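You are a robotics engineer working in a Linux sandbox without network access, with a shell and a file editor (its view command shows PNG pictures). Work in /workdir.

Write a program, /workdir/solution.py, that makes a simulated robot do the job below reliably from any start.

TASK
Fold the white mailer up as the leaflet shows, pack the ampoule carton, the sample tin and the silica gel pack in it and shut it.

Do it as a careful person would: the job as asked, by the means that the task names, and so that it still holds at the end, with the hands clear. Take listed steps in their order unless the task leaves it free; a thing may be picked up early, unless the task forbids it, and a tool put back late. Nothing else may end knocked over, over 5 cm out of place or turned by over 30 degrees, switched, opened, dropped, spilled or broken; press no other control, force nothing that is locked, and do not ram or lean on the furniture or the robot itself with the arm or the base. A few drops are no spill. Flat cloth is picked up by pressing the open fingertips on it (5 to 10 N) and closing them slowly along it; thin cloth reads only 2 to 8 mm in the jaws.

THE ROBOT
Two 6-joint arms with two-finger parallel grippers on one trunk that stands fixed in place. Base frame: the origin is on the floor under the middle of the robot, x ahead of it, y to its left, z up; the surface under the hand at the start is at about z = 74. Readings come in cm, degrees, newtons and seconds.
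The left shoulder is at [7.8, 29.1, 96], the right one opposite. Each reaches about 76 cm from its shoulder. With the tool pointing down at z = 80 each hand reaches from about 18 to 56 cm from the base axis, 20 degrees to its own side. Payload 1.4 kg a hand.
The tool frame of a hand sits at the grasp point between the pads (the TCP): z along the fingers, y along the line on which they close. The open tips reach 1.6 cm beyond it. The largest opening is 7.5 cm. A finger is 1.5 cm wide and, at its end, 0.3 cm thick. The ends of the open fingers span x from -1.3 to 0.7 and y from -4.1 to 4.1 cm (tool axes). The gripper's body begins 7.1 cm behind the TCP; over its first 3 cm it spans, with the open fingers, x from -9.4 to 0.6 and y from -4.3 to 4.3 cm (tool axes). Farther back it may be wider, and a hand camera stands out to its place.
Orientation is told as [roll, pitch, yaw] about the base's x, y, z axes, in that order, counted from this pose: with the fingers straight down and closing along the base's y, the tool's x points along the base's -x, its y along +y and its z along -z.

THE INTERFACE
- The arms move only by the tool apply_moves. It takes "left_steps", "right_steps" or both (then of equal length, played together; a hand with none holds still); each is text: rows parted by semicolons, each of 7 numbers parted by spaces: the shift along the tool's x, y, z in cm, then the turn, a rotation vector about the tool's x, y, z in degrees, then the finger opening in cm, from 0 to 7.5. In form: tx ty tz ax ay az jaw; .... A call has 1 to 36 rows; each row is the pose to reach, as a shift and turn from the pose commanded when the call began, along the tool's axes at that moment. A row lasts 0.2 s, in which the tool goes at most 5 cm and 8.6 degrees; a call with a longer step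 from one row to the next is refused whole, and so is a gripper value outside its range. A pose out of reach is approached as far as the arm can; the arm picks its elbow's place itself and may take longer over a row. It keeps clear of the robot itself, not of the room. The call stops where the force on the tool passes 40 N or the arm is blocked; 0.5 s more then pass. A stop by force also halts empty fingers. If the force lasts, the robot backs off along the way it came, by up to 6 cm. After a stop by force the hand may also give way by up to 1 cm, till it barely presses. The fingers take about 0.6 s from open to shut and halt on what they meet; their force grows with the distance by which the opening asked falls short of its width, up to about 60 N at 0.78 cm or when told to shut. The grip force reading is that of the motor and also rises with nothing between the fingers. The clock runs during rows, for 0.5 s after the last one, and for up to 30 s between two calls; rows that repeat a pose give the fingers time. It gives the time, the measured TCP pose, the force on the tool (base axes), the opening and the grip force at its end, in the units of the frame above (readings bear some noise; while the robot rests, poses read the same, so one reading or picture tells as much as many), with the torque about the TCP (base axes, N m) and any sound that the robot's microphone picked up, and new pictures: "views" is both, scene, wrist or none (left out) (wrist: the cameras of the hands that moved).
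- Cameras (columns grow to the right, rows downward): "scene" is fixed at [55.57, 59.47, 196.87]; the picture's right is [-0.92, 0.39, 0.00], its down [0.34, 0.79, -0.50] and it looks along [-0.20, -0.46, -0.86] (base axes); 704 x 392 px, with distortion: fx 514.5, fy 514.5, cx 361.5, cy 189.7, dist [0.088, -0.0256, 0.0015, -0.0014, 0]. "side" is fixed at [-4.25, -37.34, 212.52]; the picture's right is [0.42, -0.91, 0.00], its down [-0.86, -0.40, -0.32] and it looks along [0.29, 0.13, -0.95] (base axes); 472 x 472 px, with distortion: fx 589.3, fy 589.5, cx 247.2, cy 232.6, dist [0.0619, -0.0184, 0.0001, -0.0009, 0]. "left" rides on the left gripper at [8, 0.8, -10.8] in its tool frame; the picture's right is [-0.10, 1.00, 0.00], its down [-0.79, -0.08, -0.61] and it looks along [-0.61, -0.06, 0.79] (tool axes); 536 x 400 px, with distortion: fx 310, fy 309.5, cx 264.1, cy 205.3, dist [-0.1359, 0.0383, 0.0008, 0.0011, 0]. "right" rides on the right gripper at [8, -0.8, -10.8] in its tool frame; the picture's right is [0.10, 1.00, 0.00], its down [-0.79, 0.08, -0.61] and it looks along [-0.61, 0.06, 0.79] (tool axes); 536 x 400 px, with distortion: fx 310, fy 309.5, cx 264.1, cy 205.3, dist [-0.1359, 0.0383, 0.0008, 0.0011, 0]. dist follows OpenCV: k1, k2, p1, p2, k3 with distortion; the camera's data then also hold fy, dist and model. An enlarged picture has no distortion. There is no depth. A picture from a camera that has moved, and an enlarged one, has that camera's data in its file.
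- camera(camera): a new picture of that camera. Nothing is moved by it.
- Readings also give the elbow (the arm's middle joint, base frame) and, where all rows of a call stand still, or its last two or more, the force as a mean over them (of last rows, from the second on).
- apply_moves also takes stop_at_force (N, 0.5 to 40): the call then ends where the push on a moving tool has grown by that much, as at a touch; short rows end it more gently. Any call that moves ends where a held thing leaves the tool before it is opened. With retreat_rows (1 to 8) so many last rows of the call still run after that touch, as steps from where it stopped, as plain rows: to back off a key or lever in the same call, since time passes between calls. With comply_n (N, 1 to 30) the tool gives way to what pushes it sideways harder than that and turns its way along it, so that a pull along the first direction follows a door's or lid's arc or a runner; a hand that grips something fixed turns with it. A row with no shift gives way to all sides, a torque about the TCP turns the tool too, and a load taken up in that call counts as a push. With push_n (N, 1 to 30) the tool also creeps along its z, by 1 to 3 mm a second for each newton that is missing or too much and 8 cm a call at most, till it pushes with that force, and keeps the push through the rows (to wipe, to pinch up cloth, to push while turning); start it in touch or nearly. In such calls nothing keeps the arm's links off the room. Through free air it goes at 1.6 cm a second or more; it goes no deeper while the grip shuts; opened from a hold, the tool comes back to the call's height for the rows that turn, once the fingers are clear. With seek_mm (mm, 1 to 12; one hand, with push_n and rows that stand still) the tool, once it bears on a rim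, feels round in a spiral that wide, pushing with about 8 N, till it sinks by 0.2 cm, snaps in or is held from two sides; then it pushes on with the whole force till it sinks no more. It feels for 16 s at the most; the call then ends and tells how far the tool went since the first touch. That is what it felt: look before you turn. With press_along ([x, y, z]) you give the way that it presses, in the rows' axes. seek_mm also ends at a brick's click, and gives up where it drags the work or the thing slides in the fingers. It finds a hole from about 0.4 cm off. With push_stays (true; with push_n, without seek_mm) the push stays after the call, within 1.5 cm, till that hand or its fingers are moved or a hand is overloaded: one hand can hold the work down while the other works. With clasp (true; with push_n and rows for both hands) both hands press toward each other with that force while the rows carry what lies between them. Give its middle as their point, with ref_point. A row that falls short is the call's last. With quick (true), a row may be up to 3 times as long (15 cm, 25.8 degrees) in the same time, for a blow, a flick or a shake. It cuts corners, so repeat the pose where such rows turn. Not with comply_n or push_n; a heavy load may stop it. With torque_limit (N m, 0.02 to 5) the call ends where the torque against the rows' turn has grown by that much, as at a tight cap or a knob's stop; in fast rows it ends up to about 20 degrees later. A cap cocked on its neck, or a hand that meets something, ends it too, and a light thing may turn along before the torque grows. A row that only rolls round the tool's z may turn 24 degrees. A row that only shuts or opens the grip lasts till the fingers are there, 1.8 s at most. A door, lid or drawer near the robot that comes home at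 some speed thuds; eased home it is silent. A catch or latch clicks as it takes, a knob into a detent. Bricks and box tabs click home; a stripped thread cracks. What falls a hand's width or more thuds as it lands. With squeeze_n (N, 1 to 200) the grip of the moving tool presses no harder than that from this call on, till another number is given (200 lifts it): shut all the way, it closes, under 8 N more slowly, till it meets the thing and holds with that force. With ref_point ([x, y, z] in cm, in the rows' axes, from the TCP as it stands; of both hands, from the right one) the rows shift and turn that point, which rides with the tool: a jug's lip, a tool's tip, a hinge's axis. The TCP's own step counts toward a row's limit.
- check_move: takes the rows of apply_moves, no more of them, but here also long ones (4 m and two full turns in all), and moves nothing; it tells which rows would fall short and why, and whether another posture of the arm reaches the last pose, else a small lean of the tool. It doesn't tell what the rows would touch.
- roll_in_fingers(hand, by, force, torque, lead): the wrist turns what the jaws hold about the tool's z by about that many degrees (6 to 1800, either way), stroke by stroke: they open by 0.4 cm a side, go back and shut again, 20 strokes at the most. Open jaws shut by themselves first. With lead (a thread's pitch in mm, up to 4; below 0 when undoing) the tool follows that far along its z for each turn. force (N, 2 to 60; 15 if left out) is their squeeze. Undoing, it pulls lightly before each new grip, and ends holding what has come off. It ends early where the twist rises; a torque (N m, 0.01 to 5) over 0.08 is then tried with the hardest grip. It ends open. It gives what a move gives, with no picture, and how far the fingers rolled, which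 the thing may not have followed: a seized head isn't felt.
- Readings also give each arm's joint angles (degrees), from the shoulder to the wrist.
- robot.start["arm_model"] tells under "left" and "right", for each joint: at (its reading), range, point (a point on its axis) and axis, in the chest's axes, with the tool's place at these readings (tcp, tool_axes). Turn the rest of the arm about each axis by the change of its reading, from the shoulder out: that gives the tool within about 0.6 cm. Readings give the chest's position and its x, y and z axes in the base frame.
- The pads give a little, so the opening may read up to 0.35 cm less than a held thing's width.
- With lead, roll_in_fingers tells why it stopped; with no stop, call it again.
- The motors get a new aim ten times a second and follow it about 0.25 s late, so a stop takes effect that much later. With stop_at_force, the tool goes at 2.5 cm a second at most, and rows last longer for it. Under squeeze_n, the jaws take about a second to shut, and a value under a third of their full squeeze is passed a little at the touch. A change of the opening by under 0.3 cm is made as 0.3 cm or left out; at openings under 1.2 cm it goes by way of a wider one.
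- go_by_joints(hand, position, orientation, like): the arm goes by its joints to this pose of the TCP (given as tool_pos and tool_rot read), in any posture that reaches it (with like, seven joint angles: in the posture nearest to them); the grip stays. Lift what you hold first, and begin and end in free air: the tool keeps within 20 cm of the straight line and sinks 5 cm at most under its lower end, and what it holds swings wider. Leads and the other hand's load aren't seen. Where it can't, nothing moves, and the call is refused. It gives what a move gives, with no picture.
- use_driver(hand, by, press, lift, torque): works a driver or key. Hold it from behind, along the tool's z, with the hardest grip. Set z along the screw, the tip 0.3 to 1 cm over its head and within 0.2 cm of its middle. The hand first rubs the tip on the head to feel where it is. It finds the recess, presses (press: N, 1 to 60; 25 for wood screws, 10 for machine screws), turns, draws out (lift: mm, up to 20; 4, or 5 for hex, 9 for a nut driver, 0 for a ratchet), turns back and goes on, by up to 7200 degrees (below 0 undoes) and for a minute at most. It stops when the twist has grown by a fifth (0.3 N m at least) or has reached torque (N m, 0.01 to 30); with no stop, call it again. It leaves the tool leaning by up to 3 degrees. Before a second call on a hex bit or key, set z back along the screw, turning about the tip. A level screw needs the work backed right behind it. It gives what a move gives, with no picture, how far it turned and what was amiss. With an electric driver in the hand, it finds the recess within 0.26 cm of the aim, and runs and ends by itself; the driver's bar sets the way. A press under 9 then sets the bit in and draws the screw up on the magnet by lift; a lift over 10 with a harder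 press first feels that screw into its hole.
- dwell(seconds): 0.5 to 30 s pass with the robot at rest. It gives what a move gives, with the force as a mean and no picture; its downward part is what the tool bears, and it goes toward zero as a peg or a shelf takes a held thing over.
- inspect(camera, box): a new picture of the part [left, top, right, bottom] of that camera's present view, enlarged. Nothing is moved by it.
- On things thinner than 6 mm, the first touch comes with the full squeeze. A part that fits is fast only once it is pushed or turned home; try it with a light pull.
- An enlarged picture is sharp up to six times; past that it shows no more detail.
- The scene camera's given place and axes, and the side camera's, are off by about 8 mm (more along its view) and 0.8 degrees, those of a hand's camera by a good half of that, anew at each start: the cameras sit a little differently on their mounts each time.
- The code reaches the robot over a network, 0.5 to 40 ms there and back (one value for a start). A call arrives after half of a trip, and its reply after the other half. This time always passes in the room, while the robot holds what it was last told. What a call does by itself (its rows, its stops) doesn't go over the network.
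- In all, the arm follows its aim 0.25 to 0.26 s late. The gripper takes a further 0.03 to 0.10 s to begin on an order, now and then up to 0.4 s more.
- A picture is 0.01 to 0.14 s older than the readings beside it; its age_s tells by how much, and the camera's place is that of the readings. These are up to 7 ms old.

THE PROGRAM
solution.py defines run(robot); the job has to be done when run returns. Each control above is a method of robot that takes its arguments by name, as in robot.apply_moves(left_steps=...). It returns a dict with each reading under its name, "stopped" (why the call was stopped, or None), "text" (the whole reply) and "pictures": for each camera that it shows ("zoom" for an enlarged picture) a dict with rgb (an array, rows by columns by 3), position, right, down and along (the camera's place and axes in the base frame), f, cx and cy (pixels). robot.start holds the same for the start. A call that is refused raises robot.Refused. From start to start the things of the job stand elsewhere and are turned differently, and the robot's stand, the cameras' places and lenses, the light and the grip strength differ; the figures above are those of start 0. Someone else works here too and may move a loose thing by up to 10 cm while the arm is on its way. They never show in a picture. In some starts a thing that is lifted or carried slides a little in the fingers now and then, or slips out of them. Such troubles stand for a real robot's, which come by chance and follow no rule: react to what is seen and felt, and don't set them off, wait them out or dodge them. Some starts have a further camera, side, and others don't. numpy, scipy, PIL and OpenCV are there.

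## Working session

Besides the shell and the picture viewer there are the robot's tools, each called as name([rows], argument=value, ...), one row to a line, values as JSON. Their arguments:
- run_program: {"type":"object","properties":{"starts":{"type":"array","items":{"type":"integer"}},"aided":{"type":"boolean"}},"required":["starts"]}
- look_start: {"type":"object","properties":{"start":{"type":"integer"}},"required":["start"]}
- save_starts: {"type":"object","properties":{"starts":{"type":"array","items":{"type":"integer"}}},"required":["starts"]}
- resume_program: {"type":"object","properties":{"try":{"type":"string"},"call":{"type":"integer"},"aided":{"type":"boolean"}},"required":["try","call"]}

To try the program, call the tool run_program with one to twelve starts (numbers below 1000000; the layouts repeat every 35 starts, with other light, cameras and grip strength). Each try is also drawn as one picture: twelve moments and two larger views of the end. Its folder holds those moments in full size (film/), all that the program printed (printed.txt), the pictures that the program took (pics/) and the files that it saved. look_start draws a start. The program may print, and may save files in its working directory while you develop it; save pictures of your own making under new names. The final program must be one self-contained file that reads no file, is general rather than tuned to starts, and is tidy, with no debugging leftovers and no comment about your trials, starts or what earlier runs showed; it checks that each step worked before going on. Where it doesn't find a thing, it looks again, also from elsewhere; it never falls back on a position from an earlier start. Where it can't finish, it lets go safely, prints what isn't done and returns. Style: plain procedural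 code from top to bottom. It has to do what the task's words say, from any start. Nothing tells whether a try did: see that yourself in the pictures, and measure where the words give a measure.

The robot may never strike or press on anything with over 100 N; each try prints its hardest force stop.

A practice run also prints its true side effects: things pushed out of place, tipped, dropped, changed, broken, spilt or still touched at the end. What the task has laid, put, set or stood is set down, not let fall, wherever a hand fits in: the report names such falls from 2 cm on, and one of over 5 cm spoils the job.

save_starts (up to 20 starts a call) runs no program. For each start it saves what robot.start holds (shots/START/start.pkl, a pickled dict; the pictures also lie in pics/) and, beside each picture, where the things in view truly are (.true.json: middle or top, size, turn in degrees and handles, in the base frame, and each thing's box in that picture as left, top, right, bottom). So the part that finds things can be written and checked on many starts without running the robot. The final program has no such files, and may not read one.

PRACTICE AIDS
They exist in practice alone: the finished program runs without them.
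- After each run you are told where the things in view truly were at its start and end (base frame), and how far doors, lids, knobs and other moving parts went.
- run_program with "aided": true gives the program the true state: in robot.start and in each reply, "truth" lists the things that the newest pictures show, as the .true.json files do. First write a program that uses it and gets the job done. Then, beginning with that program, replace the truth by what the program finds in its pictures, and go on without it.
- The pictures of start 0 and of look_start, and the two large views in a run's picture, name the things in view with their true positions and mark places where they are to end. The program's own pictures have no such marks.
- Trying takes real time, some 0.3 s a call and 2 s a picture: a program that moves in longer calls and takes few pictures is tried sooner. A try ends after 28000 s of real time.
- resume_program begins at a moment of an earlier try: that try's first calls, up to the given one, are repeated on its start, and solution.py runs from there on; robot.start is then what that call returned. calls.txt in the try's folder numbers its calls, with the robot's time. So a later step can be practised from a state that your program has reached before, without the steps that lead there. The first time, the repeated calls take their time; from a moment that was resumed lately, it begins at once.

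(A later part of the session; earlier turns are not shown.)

```bash
cd /workdir && ls && ls src exp && wc -l src/* exp/full.py exp/common.py exp/mech.py && cat build.py && cat exp/full.py
```

```text
build.py
exp
pics
runs
shots
solution.py
src
start0
tmp
tools
exp:
cal.py
common.py
common_old.py
e1.py
e2.py
e3.py
e4.py
e5.py
e6.py
e7.py
e8.py
f1.py
f2.py
f3.py
full.py
g1.py
g2.py
g3.py
g4.py
g5.py
h1.py
h2.py
h3.py
h4.py
h5.py
h6.py
h7.py
h8.py
k1.py
l1.py
l2.py
l3.py
l4.py
l5.py
mech.py
mech_078.py
mech_086.py
mech_088.py

src:
ORDER
arm.py
calib.py
fold.py
head.py
lid.py
model.py
steps.py
survey.py
touch.py
vision.py
    1 src/ORDER
  233 src/arm.py
  119 src/calib.py
  301 src/fold.py
   49 src/head.py
  135 src/lid.py
   59 src/model.py
   49 src/steps.py
  260 src/survey.py
  154 src/touch.py
   80 src/vision.py
    3 exp/full.py
   94 exp/common.py
   47 exp/mech.py
 1584 total
import sys,pickle,base64
# build.py exp/file.py [state.pkl]   or   build.py final
parts=open('src/ORDER').read().split()
txt='\n\n'.join(open(f'src/{p}.py').read() for p in parts)
if sys.argv[1]=='final': txt+='\n\n'+open('src/main.py').read()
else:
    txt+='\n\n'+open('exp/common.py').read()+open('exp/mech.py').read()
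    if len(sys.argv)>2:
        txt+='\nSTATE=%r\ndef restore(robot):\n    import base64\n    S.update(pickle.loads(base64.b64decode(STATE)));S.update(robot=robot,reply=robot.start);S.setdefault("meant",{})\n'%base64.b64encode(open(sys.argv[2],'rb').read())
    txt+='\n\n'+open(sys.argv[1]).read()
open('solution.py','w').write(txt)
compile(txt,'solution.py','exec')
def run(robot):
    set_up(robot);quick_calibration();S['verbose']=1
    staged([st_place,fold_walls,fold_all_ears,fold_sides,shut])
```

```bash
cd /workdir && cat src/head.py src/model.py src/arm.py
```

```text
"""Fold the white mailer, pack the carton, the tin and the gel pack in it and shut it.

Lengths are in cm and angles in degrees unless a name says otherwise."""
import re

import cv2
import numpy as np
from scipy.ndimage import map_coordinates
from scipy.spatial.transform import Rotation

HANDS = ("left", "right")
S = {}


class Trouble(Exception):
    """A step did not work and cannot be made good."""


def turn(axis, degrees):
    """The rotation about a unit axis."""
    x, y, z = axis
    k = np.array([[0, -z, y], [z, 0, -x], [-y, x, 0.0]])
    a = np.radians(degrees)
    return np.eye(3) + np.sin(a) * k + (1 - np.cos(a)) * (k @ k)


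def from_vector(degrees):
    size = np.linalg.norm(degrees)
    return turn(np.asarray(degrees) / size, size) if size > 1e-12 else np.eye(3)


def to_vector(rot):
    return np.degrees(Rotation.from_matrix(rot).as_rotvec())


def unit(v):
    v = np.asarray(v, float)
    return v / np.linalg.norm(v, axis=-1, keepdims=True)


def wrap(degrees):
    return (degrees + 180) % 360 - 180


def cross(a, b):
    return a[..., [1, 2, 0]] * b[..., [2, 0, 1]] - a[..., [2, 0, 1]] * b[..., [1, 2, 0]]


X, Y, Z = np.eye(3)
# ---------------------------------------------------------------- the mailer's shape
TABLE = 74.0
CARD = 0.25


def mirrored(outline):
    return [(-x, y) for x, y in outline]


def flipped(outline):
    return [(x, -y) for x, y in outline]


def make_panels():
    """Name -> (parent, point on the crease, crease direction, outline), all as on the flat blank.

    x runs to the mailer's right and y toward its lid. A positive angle folds a panel up."""
    ear = [(9.0, 6.15), (14.2, 6.25), (14.55, 6.65), (14.55, 10.6), (12.05, 12.0), (9.0, 12.25)]
    wall = [(9.32, -6.05), (15.83, -6.05), (15.83, 6.05), (9.32, 6.05)]
    top = [(15.83, -5.7), (16.5, -5.7), (16.5, 5.7), (15.83, 5.7)]
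    inner = [(16.5, -5.68), (22.92, -5.37), (22.92, 5.37), (16.5, 5.68)]
    wing = [(8.21, 12.65), (9.8, 13.1), (11.2, 14.1), (12.6, 15.7), (13.88, 17.7), (13.88, 21.45), (8.21, 23.4)]
    tuck = [(7.83, 23.84), (7.83, 27.8), (7.25, 29.1), (5.9, 29.7)]
    notch = [(1.0, -12.42), (0.7, -11.7), (0.0, -11.42), (-0.7, -11.7), (-1.0, -12.42)]
    panels = {
        "base": (None, (0, -5.9), (1, 0), [(-9.32, -5.9), (9.32, -5.9), (9.32, 5.9), (-9.32, 5.9)]),
        "front": ("base", (0, -5.9), (-1, 0), [(-9.0, -12.42), (-9.0, -5.9), (9.0, -5.9), (9.0, -12.42)] + notch),
        "back": ("base", (0, 5.9), (1, 0), [(-9.0, 5.9), (9.0, 5.9), (9.0, 12.4), (-9.0, 12.4)]),
        "lid": ("back", (0, 12.4), (1, 0), [(-8.21, 12.4), (8.21, 12.4), (8.21, 23.84), (-8.21, 23.84)]),
        "tuck": ("lid", (0, 23.84), (1, 0), tuck + mirrored(tuck)[::-1]),
    }
    for name, s in (("R", 1), ("L", -1)):
        side = list if s > 0 else mirrored
        panels["front ear " + name] = ("front", (9.0 * s, 0), (0, -s), side(flipped(ear)))
        panels["back ear " + name] = ("back", (9.0 * s, 0), (0, -s), side(ear))
        panels["wall " + name] = ("base", (9.32 * s, 0), (0, -s), side(wall))
        panels["top " + name] = ("wall " + name, (15.83 * s, 0), (0, -s), side(top))
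        panels["inner " + name] = ("top " + name, (16.5 * s, 0), (0, -s), side(inner))
        panels["wing " + name] = ("lid", (8.21 * s, 0), (0, -s), side(wing))
    return panels


PANELS = make_panels()


def panel_frames(angles):
    """Name -> (rotation, shift) that take a panel from the flat blank to its place when the creases have these angles."""
    frames = {}
    for name, (parent, point, direction, _) in PANELS.items():
        rot, shift = frames.get(parent, (np.eye(3), np.zeros(3)))
        bend, point = turn((*direction, 0), angles.get(name, 0)), np.array([*point, CARD / 2])
        frames[name] = (rot @ bend, shift + rot @ (point - bend @ point))
    return frames


def on_panel(name, angles, x, y, off=0.0):
    """Where a point of a panel is in the mailer's frame; off leads from the card's middle to its inner face."""
    rot, shift = panel_frames(angles)[name]
    return rot @ (x, y, CARD / 2 + off) + shift
# ---------------------------------------------------------------- the arms
JOINTS = [0, 1, 3, 4, 5, 6]
DOWN = np.diag([-1.0, 1.0, -1.0])
TIP = np.array([-0.12, 0.0, 1.6])
STIFFNESS = np.array([260, 330, 320, 22, 17, 10.0])  # of the joints, N m per radian
# What is unknown about an arm: joint zeros, sag, base shift, base tilt, camera shift, camera tilt.
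ERROR_MEAN = np.r_[np.zeros(6), 0, 0.03, 0.04, 0.55, 0.15, 0, np.zeros(12)]
ERROR_SPREAD = np.r_[0.4, 0.4, 0.4, 2.5, 2.5, 2.5, 0.001, 0.05, 0.08, 0.15, 0.2, 0.001,
                     1.2, 1.2, 0.8, 0.3, 0.4, 0.1, 0.45, 0.45, 0.45, 0.45, 0.45, 0.45]


def from_rpy(rpy):
    return turn(Z, rpy[2]) @ turn(Y, rpy[1]) @ turn(X, rpy[0]) @ DOWN


def to_rpy(rot):
    return Rotation.from_matrix(rot @ DOWN).as_euler("xyz", degrees=True)


def set_up(robot):
    start = robot.start
    chest, axes = np.array(start["chest position"]), np.array(start["chest axes"]).T
    S.update(robot=robot, reply=start, arm={}, error={}, aim={}, jaw={}, meant={}, clicks=0, seated={},
             angles=dict.fromkeys(PANELS, 0.0))
    for hand in HANDS:
        m = start["arm_model"][hand]
        S["arm"][hand] = dict(
            at=np.array(m["at"])[JOINTS], limits=np.array(m["range"])[JOINTS],
            points=np.array(m["point"])[JOINTS] @ axes.T + chest, axes=unit(np.array(m["axis"])[JOINTS] @ axes.T),
            tcp=axes @ m["tcp"] + chest, rot=Rotation.from_matrix(axes @ np.array(m["tool_axes"]).T).as_matrix())
        S["error"][hand] = ERROR_MEAN.copy()
        S["aim"][hand] = read_pose(hand)
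        S["jaw"][hand] = start[hand + "_width"]


def read_pose(hand):
    return np.array(S["reply"][hand + "_tool_pos"]), from_rpy(S["reply"][hand + "_tool_rot"])


def read_joints(hand):
    return np.array(S["reply"][hand + "_joint angles"])[JOINTS]


def chain(hand, q):
    """The TCP's place and axes, and each joint's place and axis, as the motors would read them."""
    arm = S["arm"][hand]
    rot, shift, points, axes = np.eye(3), np.zeros(3), [], []
    for point, axis, angle in zip(arm["points"], arm["axes"], q - arm["at"]):
        points.append(rot @ point + shift)
        axes.append(rot @ axis)
        rot = rot @ turn(axis, angle)
        shift = points[-1] - rot @ point
    return rot @ arm["tcp"] + shift, rot @ arm["rot"], np.array(points), np.array(axes)


def weight_torques(hand, q):
    p, rot, points, axes = chain(hand, q)
    middles = [(points[1] + points[2]) / 2, (points[2] + points[3]) / 2, points[4], p + rot @ (-4.4, 0, -10)]
    torques = np.zeros(6)
    for middle, mass, last in zip(middles, (1.3, 1.0, 0.7, 0.8), (2, 3, 4, 6)):
        torques[:last] += (axes[:last] * cross(middle - points[:last], -0.098 * mass * Z)).sum(1)
    return torques


def true_chain(hand, q, error=None, torques=None):
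    """Like chain, but where the arm truly is."""
    error = S["error"][hand] if error is None else error
    torques = weight_torques(hand, q) if torques is None else torques
    p, rot, points, axes = chain(hand, q + error[:6] + error[6:12] * torques)
    foot, tilt = S["arm"][hand]["points"][0], from_vector(error[15:18])
    shift = foot + error[12:15] - tilt @ foot
    return tilt @ p + shift, tilt @ rot, points @ tilt.T + shift, axes @ tilt.T


def solve(hand, tip, rot, q, rounds=30):
    """The joint readings that truly bring the fingertips to a pose, and by how much they miss it.

    Near the end of the reach the attitude gives way before the place does."""
    low, high = (S["arm"][hand]["limits"] + (2, -2)).T
    low[2] = 12
    for weight in (20, 4):
        for _ in range(rounds):
            p, now, points, axes = true_chain(hand, q)
            p = p + now @ TIP
            miss = np.r_[tip - p, np.radians(weight * to_vector(rot @ now.T))]
            if np.linalg.norm(miss) < 0.01:
                return q, 0.0
            jac = np.vstack([cross(axes, p - points).T, weight * axes.T])
            for _ in range(2):
                step = np.degrees(np.linalg.solve(jac.T @ jac + (0.5 + miss @ miss) * np.eye(6), jac.T @ miss))
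                jac[:, ((q <= low) & (step < 0)) | ((q >= high) & (step > 0))] = 0
            q = np.clip(q + step * min(1, 25 / max(np.abs(step).max(), 1e-9)), low, high)
    return q, np.linalg.norm(miss)


def tip_pose(hand):
    """Where the middle between the fingertips truly is, and the tool's axes."""
    q = read_joints(hand)
    p, rot = true_chain(hand, q)[:2]
    p = p + read_pose(hand)[0] - chain(hand, q)[0]
    return p + rot @ TIP, rot


def aimed_pose(hand):
    """The true pose that the arm was last told to take, and the joint readings that go with it."""
    p, rot = S["aim"][hand]
    q = read_joints(hand)
    for _ in range(4):
        now, now_rot, points, axes = chain(hand, q)
        jac = np.vstack([cross(axes, now - points).T, 20 * axes.T])
        miss = np.r_[p - now, np.radians(20 * to_vector(rot @ now_rot.T))]
        q = q + np.degrees(np.linalg.solve(jac.T @ jac + 0.5 * np.eye(6), jac.T @ miss))
    p, rot = true_chain(hand, q)[:2]
    return p + rot @ TIP, rot, q


def bridge(start, end):
    """Rows that lead from one (TCP place, axes) to another (TCP place, axes, opening) in allowed steps."""
    twist = to_vector(end[1] @ start[1].T)
    count = int(max(np.linalg.norm(end[0] - start[0]) / 1.0, np.linalg.norm(twist) / 4)) + 1
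    return [(start[0] + t * (end[0] - start[0]), from_vector(t * twist) @ start[1], end[2])
            for t in np.arange(1, count + 1) / count]


def padded(rows):
    count = max(map(len, rows.values()))
    return {hand: poses + poses[-1:] * (count - len(poses)) for hand, poses in rows.items()}


def send(rows, **options):
    """Play rows of (TCP place, axes, opening) as the motors read them, for one hand or both.

    Card that slides out of the jaws ends a call; the remaining rows are then played on.
    Gives False if the touch that was asked for by stop_at_force came."""
    for hand in rows:
        S["meant"].pop(hand, None)
    while len(next(iter(rows.values()))):
        steps = {}
        for hand, poses in rows.items():
            p0, rot0 = S["aim"][hand]
            steps[hand + "_steps"] = ";".join(
                " ".join("%.3f" % v for v in (*(rot0.T @ (p - p0)), *to_vector(rot0.T @ rot), np.clip(jaw, 0, 7.5)))
                for p, rot, jaw in poses[:36])
        reply = S["reply"] = S["robot"].apply_moves(**steps, **options)
        S["clicks"] += sum(line.count("click") for line in reply["text"].split("\n") if "heard" in line)
        for hand, poses in rows.items():
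            S["aim"][hand], S["jaw"][hand] = poses[:36][-1][:2], poses[:36][-1][2]
        if reply["stopped"] and "left the tool" in reply["stopped"]:
            row = int(re.search(r"row (\d+)", reply["stopped"]).group(1))
            rest = {hand: rows[hand][min(row, len(rows[hand]) - 1):] if hand in rows else [(*S["aim"][hand], S["jaw"][hand])]
                    for hand in HANDS}
            S["aim"] = {hand: read_pose(hand) for hand in HANDS}
            lead = padded({hand: bridge(S["aim"][hand], rest[hand][0]) for hand in HANDS})
            rows = padded({hand: lead[hand] + rest[hand][1:] for hand in HANDS})
        elif reply["stopped"]:
            S["aim"], S["meant"] = {hand: read_pose(hand) for hand in HANDS}, {}
            if "stop_at_force" in options:
                return False
            raise Trouble(reply["stopped"])
        else:
            for hand in rows:
                if hand + " hand out of reach" in reply["text"]:
                    take_up_aim(hand)
                    raise Trouble("the %s hand fell short of its pose" % hand)
            rows = {hand: poses[36:] for hand, poses in rows.items()}
    return True


def take_up_aim(hand):
    """Make the robot aim at the pose that the hand has, after a call that left its aim unknown."""
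    p, rot = S["aim"][hand] = read_pose(hand)
    S["meant"].pop(hand, None)
    try:
        S["reply"] = S["robot"].go_by_joints(hand=hand, position=p.tolist(), orientation=to_rpy(rot).tolist())
    except S["robot"].Refused:
        pass


def move(paths, step=2.5, **options):
    """Take the fingertips through true poses (tip, axes, opening[, push in N]), at most step cm in a row.

    paths holds one list of poses for each hand that moves; the lists are played together.
    A push is made by aiming the soft joints beyond the pose."""
    paths = {hand: [(np.asarray(pose[0], float), *pose[1:], np.zeros(3))[:4] for pose in path] for hand, path in paths.items()}
    last = {hand: meant_pose(hand) for hand in paths}
    joints = {hand: aimed_pose(hand)[2] for hand in paths}
    rows = {hand: [] for hand in paths}
    for i in range(max(map(len, paths.values()))):
        goals = {hand: path[min(i, len(path) - 1)] for hand, path in paths.items()}
        turns = {hand: to_vector(goals[hand][1] @ last[hand][1].T) for hand in paths}
        count = max(max(np.linalg.norm(goals[hand][0] - last[hand][0]) / step,
                        np.linalg.norm(goals[hand][3] - last[hand][3]) / 5,
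                        np.linalg.norm(turns[hand]) / min(7.0, 3 + 2.5 * step), 1) for hand in paths)
        count = int(np.ceil(count - 1e-6))
        for hand in paths:
            (p0, rot0, jaw0, push0), (p1, _, jaw1, push1) = last[hand], goals[hand]
            for t in np.arange(1, count + 1) / count:
                tip = p0 + t * (p1 - p0)
                q, miss = solve(hand, tip, from_vector(t * turns[hand]) @ rot0, joints[hand])
                if miss > 1.0:
                    raise Trouble("the %s hand cannot reach %s" % (hand, np.round(p1, 1)))
                joints[hand] = q
                points, axes = chain(hand, q)[2:]
                give = np.degrees(cross(axes, (tip - points) / 100) @ (push0 + t * (push1 - push0)) / STIFFNESS)
                rows[hand].append((*chain(hand, q + give)[:2], jaw0 + t * (jaw1 - jaw0)))
        last = goals
    done = send(rows, **options)
    if done:
        S["meant"].update(last)
    return done


def meant_pose(hand):
    """The last pose of the last path, or else the pose that the arm aims at."""
    return S["meant"].get(hand) or (*aimed_pose(hand)[:2], S["jaw"][hand], np.zeros(3))


def swing(hand, tip, rot, jaw=None, **options):
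    """Go through free air by turning all joints evenly."""
    q0 = aimed_pose(hand)[2]
    for roll in (q0[5], 90, -90):
        q1, miss = solve(hand, np.asarray(tip, float), rot, np.r_[q0[:5], roll])
        if miss < 0.05:
            break
    if miss > 1.0:
        raise Trouble("the %s hand cannot reach %s" % (hand, np.round(tip, 1)))
    jaw = S["jaw"][hand] if jaw is None else jaw
    for count in range(2, 200):
        poses = [S["aim"][hand]] + [chain(hand, q0 + t * (q1 - q0))[:2] for t in np.arange(1, count + 1) / count]
        if all(np.linalg.norm(b[0] - a[0]) < 4.5 and np.linalg.norm(to_vector(b[1] @ a[1].T)) < 8
               for a, b in zip(poses, poses[1:])):
            break
    return send({hand: [(p, r, jaw) for p, r in poses[1:]]}, **options)
```

```bash
cd /workdir && cat src/vision.py src/calib.py src/touch.py
```

```text
# ---------------------------------------------------------------- pictures
def camera_axes(picture):
    return np.column_stack([picture["right"], picture["down"], picture["along"]])


def shot_of(name, picture):
    """A picture together with what is needed to work out later where its camera truly was."""
    shot = dict(name=name, rgb=picture["rgb"], f=np.array([picture["f"], picture.get("fy", picture["f"])]),
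                middle=np.array([picture["cx"], picture["cy"]]), dist=np.array(picture.get("dist", np.zeros(5))),
                given=(np.array(picture["position"]), Rotation.from_matrix(camera_axes(picture)).as_matrix()))
    if name in HANDS:
        shot.update(q=read_joints(name), jaw=S["reply"][name + "_width"])
        p, rot, points, axes = chain(name, shot["q"])
        load = force(name) * (np.linalg.norm(force(name)) > 7)
        shot.update(load=np.linalg.norm(load), torques=weight_torques(name, shot["q"]) + cross(axes, (p - points) / 100) @ load)
        shot["mount"] = (rot.T @ (shot["given"][0] - p), rot.T @ shot["given"][1])
    shot["pose"] = camera_pose(shot)
    return shot


def camera_pose(shot, error=None):
    name = shot["name"]
    if name in HANDS:
        error = S["error"][name] if error is None else error
        p, rot = true_chain(name, shot["q"], error, shot["torques"])[:2]
        return p + rot @ (shot["mount"][0] + error[18:21]), rot @ from_vector(error[21:24]) @ shot["mount"][1]
    error = S["error"].get(name, np.zeros(6)) if error is None else error
    return shot["given"][0] + error[:3], from_vector(error[3:]) @ shot["given"][1]


def look(name, box=None):
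    if box is None:
        return shot_of(name, S["robot"].camera(camera=name)["pictures"][name])
    return shot_of(name, S["robot"].inspect(camera=name, box=[int(v) for v in box])["pictures"]["zoom"])


def project(shot, points, pose=None):
    """Pixels of points, and whether they are in the picture."""
    p, rot = shot["pose"] if pose is None else pose
    local = (points - p) @ rot
    xy = local[..., :2] / np.maximum(local[..., 2:], 1e-3)
    x, y = xy[..., 0], xy[..., 1]
    r = np.minimum(x * x + y * y, 3.0)
    k1, k2, p1, p2, k3 = shot["dist"]
    gain = 1 + r * (k1 + r * (k2 + r * k3))
    pixels = np.stack([x * gain + 2 * p1 * x * y + p2 * (r + 2 * x * x),
                       y * gain + 2 * p2 * x * y + p1 * (r + 2 * y * y)], -1) * shot["f"] + shot["middle"]
    height, width = shot["rgb"].shape[:2]
    inside = ((r < 2.0) & (local[..., 2] > 1) & (pixels[..., 0] > 2) & (pixels[..., 0] < width - 3)
              & (pixels[..., 1] > 2) & (pixels[..., 1] < height - 3))
    return pixels, inside


def nudged(pose, change):
    return pose[0] + change[:3], from_vector(change[3:6]) @ pose[1]


def sample(image, pixels):
    return map_coordinates(image, [pixels[..., 1], pixels[..., 0]], order=1, mode="nearest")


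def fingertips_in(shot):
    """Pixels of the two open fingertips in a hand's own picture, or None where they don't stand out."""
    grey = cv2.GaussianBlur(shot["rgb"].max(2).astype(np.float32), (0, 0), 0.7)
    found = []
    for side in (-1, 1):
        corner = np.array([0.52, side * (shot["jaw"] / 2 + 0.17), 1.6])
        u, v = project(shot, corner, shot["mount"])[0].astype(int)
        patch = cv2.resize(grey[v - 35:v + 50, u - 40:u + 40], None, fx=4, fy=4, interpolation=cv2.INTER_LINEAR)
        dark, light = np.percentile(patch, 4), np.percentile(patch, 55)
        _, labels, stats, _ = cv2.connectedComponentsWithStats((patch < (dark + light) / 2).astype(np.uint8))
        low = np.bincount(labels[-1], minlength=2)[1:]
        if light < 1.8 * dark + 15 or low.max() == 0:
            return None
        rows, columns = np.nonzero(labels == 1 + low.argmax())
        top = rows.min()
        if top < 4 or (rows == top + 24).sum() > 70:
            return None
        found.append([u - 40 + (columns[rows <= top + 10].mean() - 1.5) / 4, v - 35 + (top - 1.0) / 4])
    return np.array(found)
# ---------------------------------------------------------------- the flat blank as a calibration target
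def on_blank(x, y):
    return any(cv2.pointPolygonTest(np.array(panel[3], np.float32), (float(x), float(y)), False) >= 0
               for panel in PANELS.values())


def make_outline():
    """Points on the flat blank's rim and slots, with the direction that leads off the card."""
    points, outward = [], []
    for panel in PANELS.values():
        corners = np.array(panel[3])
        for a, b in zip(corners, np.roll(corners, -1, 0)):
            count = max(1, int(np.linalg.norm(b - a) / 0.5))
            normal = unit([b[1] - a[1], a[0] - b[0]])
            for p in a + np.outer((np.arange(count) + 0.5) / count, b - a):
                by_tab = abs(p[0]) > 22.8 and 1.9 < abs(p[1]) < 4.4
                for n in (normal, -normal):
                    if not (by_tab or on_blank(*(p + 0.1 * n)) or on_blank(*(p + 0.8 * n))):
                        points.append([*p, CARD])
                        outward.append([*n, 0])
    for sx in (1, -1):
        for sy in (1, -1):
            for y in (2.3, 2.8, 3.4, 4.0):
                points += [[8.75 * sx + 0.24 * e, sy * y, CARD] for e in (1, -1)]
                outward += [[-e, 0, 0] for e in (1, -1)]
            points += [[8.75 * sx, sy * y, CARD] for y in (1.9, 4.4)]
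            outward += [[0, sy * e, 0] for e in (1, -1)]
    return np.array(points), np.array(outward, float)


OUTLINE, OUTWARD = make_outline()


def box_frame(place=None):
    """Origin and axes of the mailer that lies at place = (x, y, heading)."""
    x, y, heading = S["box"] if place is None else place
    return np.array([x, y, TABLE]), turn(Z, heading)


def sight_blank(shot, radii):
    """Fit the camera's pose to the flat blank's outline. Adds the pose in the blank's frame to the shot."""
    image = cv2.GaussianBlur(shot["rgb"].astype(np.float32), (0, 0), 0.7)
    origin, axes = box_frame()
    start = (axes.T @ (shot["pose"][0] - origin), axes.T @ shot["pose"][1])
    bright = np.percentile(image[..., 0], 80)
    change = np.zeros(6)
    for radius in radii:
        pose = nudged(start, change)
        pixels, inside = project(shot, OUTLINE, pose)
        along = unit(project(shot, OUTLINE + 0.01 * cross(OUTWARD, Z), pose)[0] - pixels + 1e-9)
        normal = project(shot, OUTLINE + 0.01 * OUTWARD, pose)[0] - pixels + 1e-9
        normal = unit(normal - along * (normal * along).sum(1, keepdims=True) + 1e-12)
        offsets = np.arange(-radius - 2, radius + 2.1, 0.5)
        lines = pixels[:, None] + offsets[None, :, None] * normal[:, None]
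        blue, red = sample(image[..., 2], lines), sample(image[..., 0], lines)
        drop = (blue[:, 2:-6] - blue[:, 6:-2]) * (red[:, 8:] > 0.45 * bright) * (blue[:, :-8] > 0.68 * red[:, :-8])
        offsets = offsets[4:-4]
        best = np.clip((drop * (1 - 0.5 * (offsets / radius) ** 2)).argmax(1), 1, len(offsets) - 2)
        a, b, c = (drop[np.arange(len(best)), best + k] for k in (-1, 0, 1))
        found = offsets[best] + 0.5 * np.clip(0.5 * (a - c) / np.minimum(a - 2 * b + c, -1e-6), -1, 1)
        use = inside & (b > 0.08 * bright)
        if use.sum() < 40:
            return False
        jac = np.column_stack([((project(shot, OUTLINE, nudged(start, change + 1e-3 * e))[0] - pixels) * normal).sum(1)
                               for e in np.eye(6)])[use] / 1e-3
        prior = np.diag(1 / np.array([1, 1, 1, 3.5, 3.5, 3.5]) ** 2) * (radius / 6) ** 2 * (9 if radius > 10 else 1)
        step = np.zeros(6)
        for _ in range(6):
            weight = 1 / (1 + ((found[use] - jac @ step) / (radius / 6)) ** 2)
            step = np.linalg.solve(jac.T @ (jac * weight[:, None]) + prior, jac.T @ (weight * found[use]) - prior @ change)
        change = change + step
    good = np.abs(found[use] - jac @ step) < 1
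    if good.sum() < 50 or good.mean() < 0.7:
        return False
    spread = np.linalg.inv(jac[good].T @ jac[good] / 1.5 ** 2 + 1e-6 * np.eye(6))
    spread += np.diag(np.array([0.05, 0.05, 0.04, 0.1, 0.1, 0.1]) ** 2)
    shot.update(sighted=nudged(start, change), weight=np.linalg.cholesky(np.linalg.inv(spread)).T, lay=len(S["lays"]) - 1)
    return True


def calibrate():
    """Find the arms' and cameras' errors and the places where the blank lay from all sightings of it."""
    shots = S["sightings"]
    names = [*HANDS, "scene"]
    mean = np.r_[ERROR_MEAN, ERROR_MEAN, np.zeros(6)]
    spread = np.r_[ERROR_SPREAD, ERROR_SPREAD, 0.8, 0.8, 1.0, 0.7, 0.7, 0.7]
    parts = dict(zip(names, (slice(0, 24), slice(24, 48), slice(48, 54))))

    def shot_misfit(shot, values):
        error = values[parts[shot["name"]]]
        origin, axes = box_frame(values[54 + 3 * shot["lay"]:57 + 3 * shot["lay"]])
        p, rot = camera_pose(shot, error)
        off = np.r_[axes.T @ (p - origin) - shot["sighted"][0], to_vector(axes.T @ rot @ shot["sighted"][1].T)]
        misfit = shot["weight"] @ off
        if shot.get("tips") is not None:
            mount = (shot["mount"][0] + error[18:21], from_vector(error[21:24]) @ shot["mount"][1])
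            corners = np.array([[0.52, side * (shot["jaw"] / 2 + 0.17), 1.6] for side in (-1, 1)])
            misfit = np.r_[misfit, (project(shot, corners, mount)[0] - shot["tips"]).ravel() / 1.5]
        return misfit

    values = np.r_[S["error"]["left"], S["error"]["right"], S["error"].get("scene", np.zeros(6)), np.ravel(S["lays"])]
    prior = np.diag(np.r_[1 / spread ** 2, np.full(len(values) - 54, 1e-4)])
    centre = np.r_[mean, values[54:]]
    for count in range(6):
        normal, gradient = prior.copy(), prior @ (values - centre)
        for shot in shots:
            misfit = shot_misfit(shot, values)
            used = [*range(54)[parts[shot["name"]]], *range(54 + 3 * shot["lay"], 57 + 3 * shot["lay"])]
            jac = np.zeros((len(misfit), len(values)))
            for i in used:
                jac[:, i] = (shot_misfit(shot, values + 1e-4 * (np.arange(len(values)) == i)) - misfit) / 1e-4
            shot["misfit"] = np.sqrt(np.mean(misfit ** 2))
            weight = 1 / (1 + (shot["misfit"] / 2.5) ** 2) if count > 1 else 1
            normal += weight * jac.T @ jac
            gradient += weight * jac.T @ misfit
        values = values - np.linalg.solve(normal, gradient)
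    S["error"] = {name: values[parts[name]] for name in names}
    S["lays"] = list(values[54:].reshape(-1, 3))
    S["box"] = S["lays"][-1].copy()
# ---------------------------------------------------------------- touching the mailer
def W(x, y, z):
    """A point of the mailer's frame in the base frame."""
    origin, axes = box_frame()
    return origin + axes @ np.array([x, y, z], float)


def V(x, y, z):
    """A direction of the mailer's frame in the base frame."""
    return box_frame()[1] @ np.array([x, y, z], float)


def B(p):
    """A point of the base frame in the mailer's frame."""
    origin, axes = box_frame()
    return (p - origin) @ axes


def att(heading, lean=0, bank=0, side=1):
    """Tool axes relative to the mailer; side = -1 gives the mirror image.

    The hand's broad side points along heading, it leans away from that side and banks to the right of it."""
    if side < 0:
        heading, bank = 180 - heading, -bank
    return turn(Z, S["box"][2] + heading) @ turn(X, bank) @ turn(Y, -lean) @ DOWN


def keyed(knots, attitudes, side=1):
    """An attitude that changes smoothly with an angle."""
    return lambda t: att(*[np.interp(t, knots, column) for column in zip(*attitudes)], side)


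def normal(name, angles):
    return box_frame()[1] @ panel_frames(angles)[name][0][:, 2]


def tip_corners(rot, jaw):
    return np.array([[x, s * (jaw / 2 + y), 0] for x in (-0.67, 0.67) for s in (1, -1) for y in (0, 0.3)]) @ rot.T


def contact(name, angles, x, y, rot, jaw=0, face=-1, finger=0):
    """Where the hand must be for a fingertip to touch this point of a panel's outer (-1) or inner (1) face."""
    n = normal(name, angles) * face
    corners, off = tip_corners(rot, jaw), 0
    if finger:
        off = -rot[:, 1] * finger * jaw / 2
        corners = corners[(corners @ rot[:, 1]) * finger > 0] + off
    return W(*on_panel(name, angles, x, y, face * CARD / 2)) + off - n * (corners @ n).min()


def against(name, angles, x, y, rot, jaw=0, face=-1):
    """Like contact, but the panel's edge may also rest on the side of a finger."""
    back = np.arange(0, 6.8, 0.15)[:, None]
    wide = 0.67 - np.linspace(0, 1, 6) * (1.35 + 0.9 * back)
    thick = jaw / 2 + np.interp(back, [0, 2.5, 6.7], [0.3, 0.8, 2.7]) + 0 * wide
    skin = np.vstack([np.c_[wide.ravel(), s * thick.ravel(), -(back + 0 * wide).ravel()] for s in (1, -1)])
    axes = box_frame()[1] @ panel_frames(angles)[name][0]
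    local = skin @ rot.T @ axes + [x, y, 0]
    outline = np.array(PANELS[name][3], np.float32)
    over = np.array([cv2.pointPolygonTest(outline, (float(a), float(b)), False) >= 0 for a, b in local[:, :2]])
    return W(*on_panel(name, angles, x, y, face * CARD / 2)) - face * axes[:, 2] * (face * local[over, 2]).min()


def force(hand):
    return np.array(S["reply"][hand + "_contact_force"])


def hand_on(side):
    return HANDS[side > 0]


def named(panel, side):
    return panel + (" R" if side > 0 else " L")


def shift(hand, *ways, step=2.5):
    """Move a hand by these offsets from its last pose, keeping its attitude."""
    p, rot, jaw, _ = meant_pose(hand)
    move({hand: [(p + way, rot, jaw) for way in ways]}, step=step)


def set_jaw(hand, jaw):
    p, rot, _, _ = meant_pose(hand)
    move({hand: [(p, rot, jaw)] * 2})
    return S["reply"][hand + "_width"]


def press(hand, newtons):
    """Press down where the hand is, without pushing sideways."""
    p, rot, jaw, push = meant_pose(hand)
    for wanted in (0.65 * newtons, newtons):
        push = push - (wanted * Z - force(hand)) * (0.6, 0.6, 1)
        move({hand: [(p, rot, jaw, push)]}, step=0.3)


def hold(hand, x, y, rot, newtons=20, jaw=0, above=5):
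    """Come down on the card and pin it to the table."""
    def spot(height):
        return W(x, y, CARD + height) - Z * tip_corners(rot, jaw)[:, 2].min() * (jaw > 0)

    swing(hand, spot(above + 3), rot, jaw)
    before = S["box"]
    survey()
    if np.abs((S["box"] - before) / (2, 2, 6)).max() > 1:
        raise Trouble("the mailer has been moved")
    move({hand: [(spot(above), rot, jaw), (spot(1.2), rot, jaw)]}, step=2)
    move({hand: [(spot(0.03), rot, jaw), (spot(0.03), rot, jaw, -5 * Z)]}, step=0.3)
    press(hand, newtons)
    survey()


def let_up(hand, height):
    back = -0.8 * meant_pose(hand)[1][:, 2]
    shift(hand, 0 * back, back, back + height * Z, step=1.5)


def unpinch(hand):
    """Open the jaws and draw the hand back along its fingers."""
    shift(hand, 0 * Z)
    set_jaw(hand, 3)
    shift(hand, -8 * meant_pose(hand)[1][:, 2], step=1.5)


def park(side):
    """Take a hand to its place beside and above the mailer, from where its camera sees it."""
    swing(hand_on(side), W(18 * side, -4, 16), att(165, 26, 0, side), 7.5)


def take_stock(ranges=None):
    """Park both hands, the one nearer to the middle first, and survey the mailer from there."""
    def wrist_out(side):
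        p, rot = meant_pose(hand_on(side))[:2]
        return side * B(p + rot @ (-4.4, 0, -18))[0]

    for side in sorted((-1, 1), key=wrist_out):
        park(side)
    survey(ranges)


def back_off():
    """Let go of whatever the hands touch and draw them clear, by any way that is free."""
    for side in sorted((-1, 1), key=lambda side: abs(force(hand_on(side))[2])):
        hand = hand_on(side)
        p, rot = tip_pose(hand)
        low = max(0, TABLE + 14 - p[2])
        back, out = -min(low, 9) * rot[:, 2], -5 * side * Y
        for ways in ([0.3 * back, back, back + (low - back[2]) * Z + out], [low * Z, low * Z + out], [out]):
            try:
                if S["reply"][hand + "_finger_force"] > 5:
                    set_jaw(hand, min(7.5, S["reply"][hand + "_width"] + 1.5))
                shift(hand, *ways, step=1)
                break
            except Trouble as trouble:
                print("While drawing back:", trouble)
```

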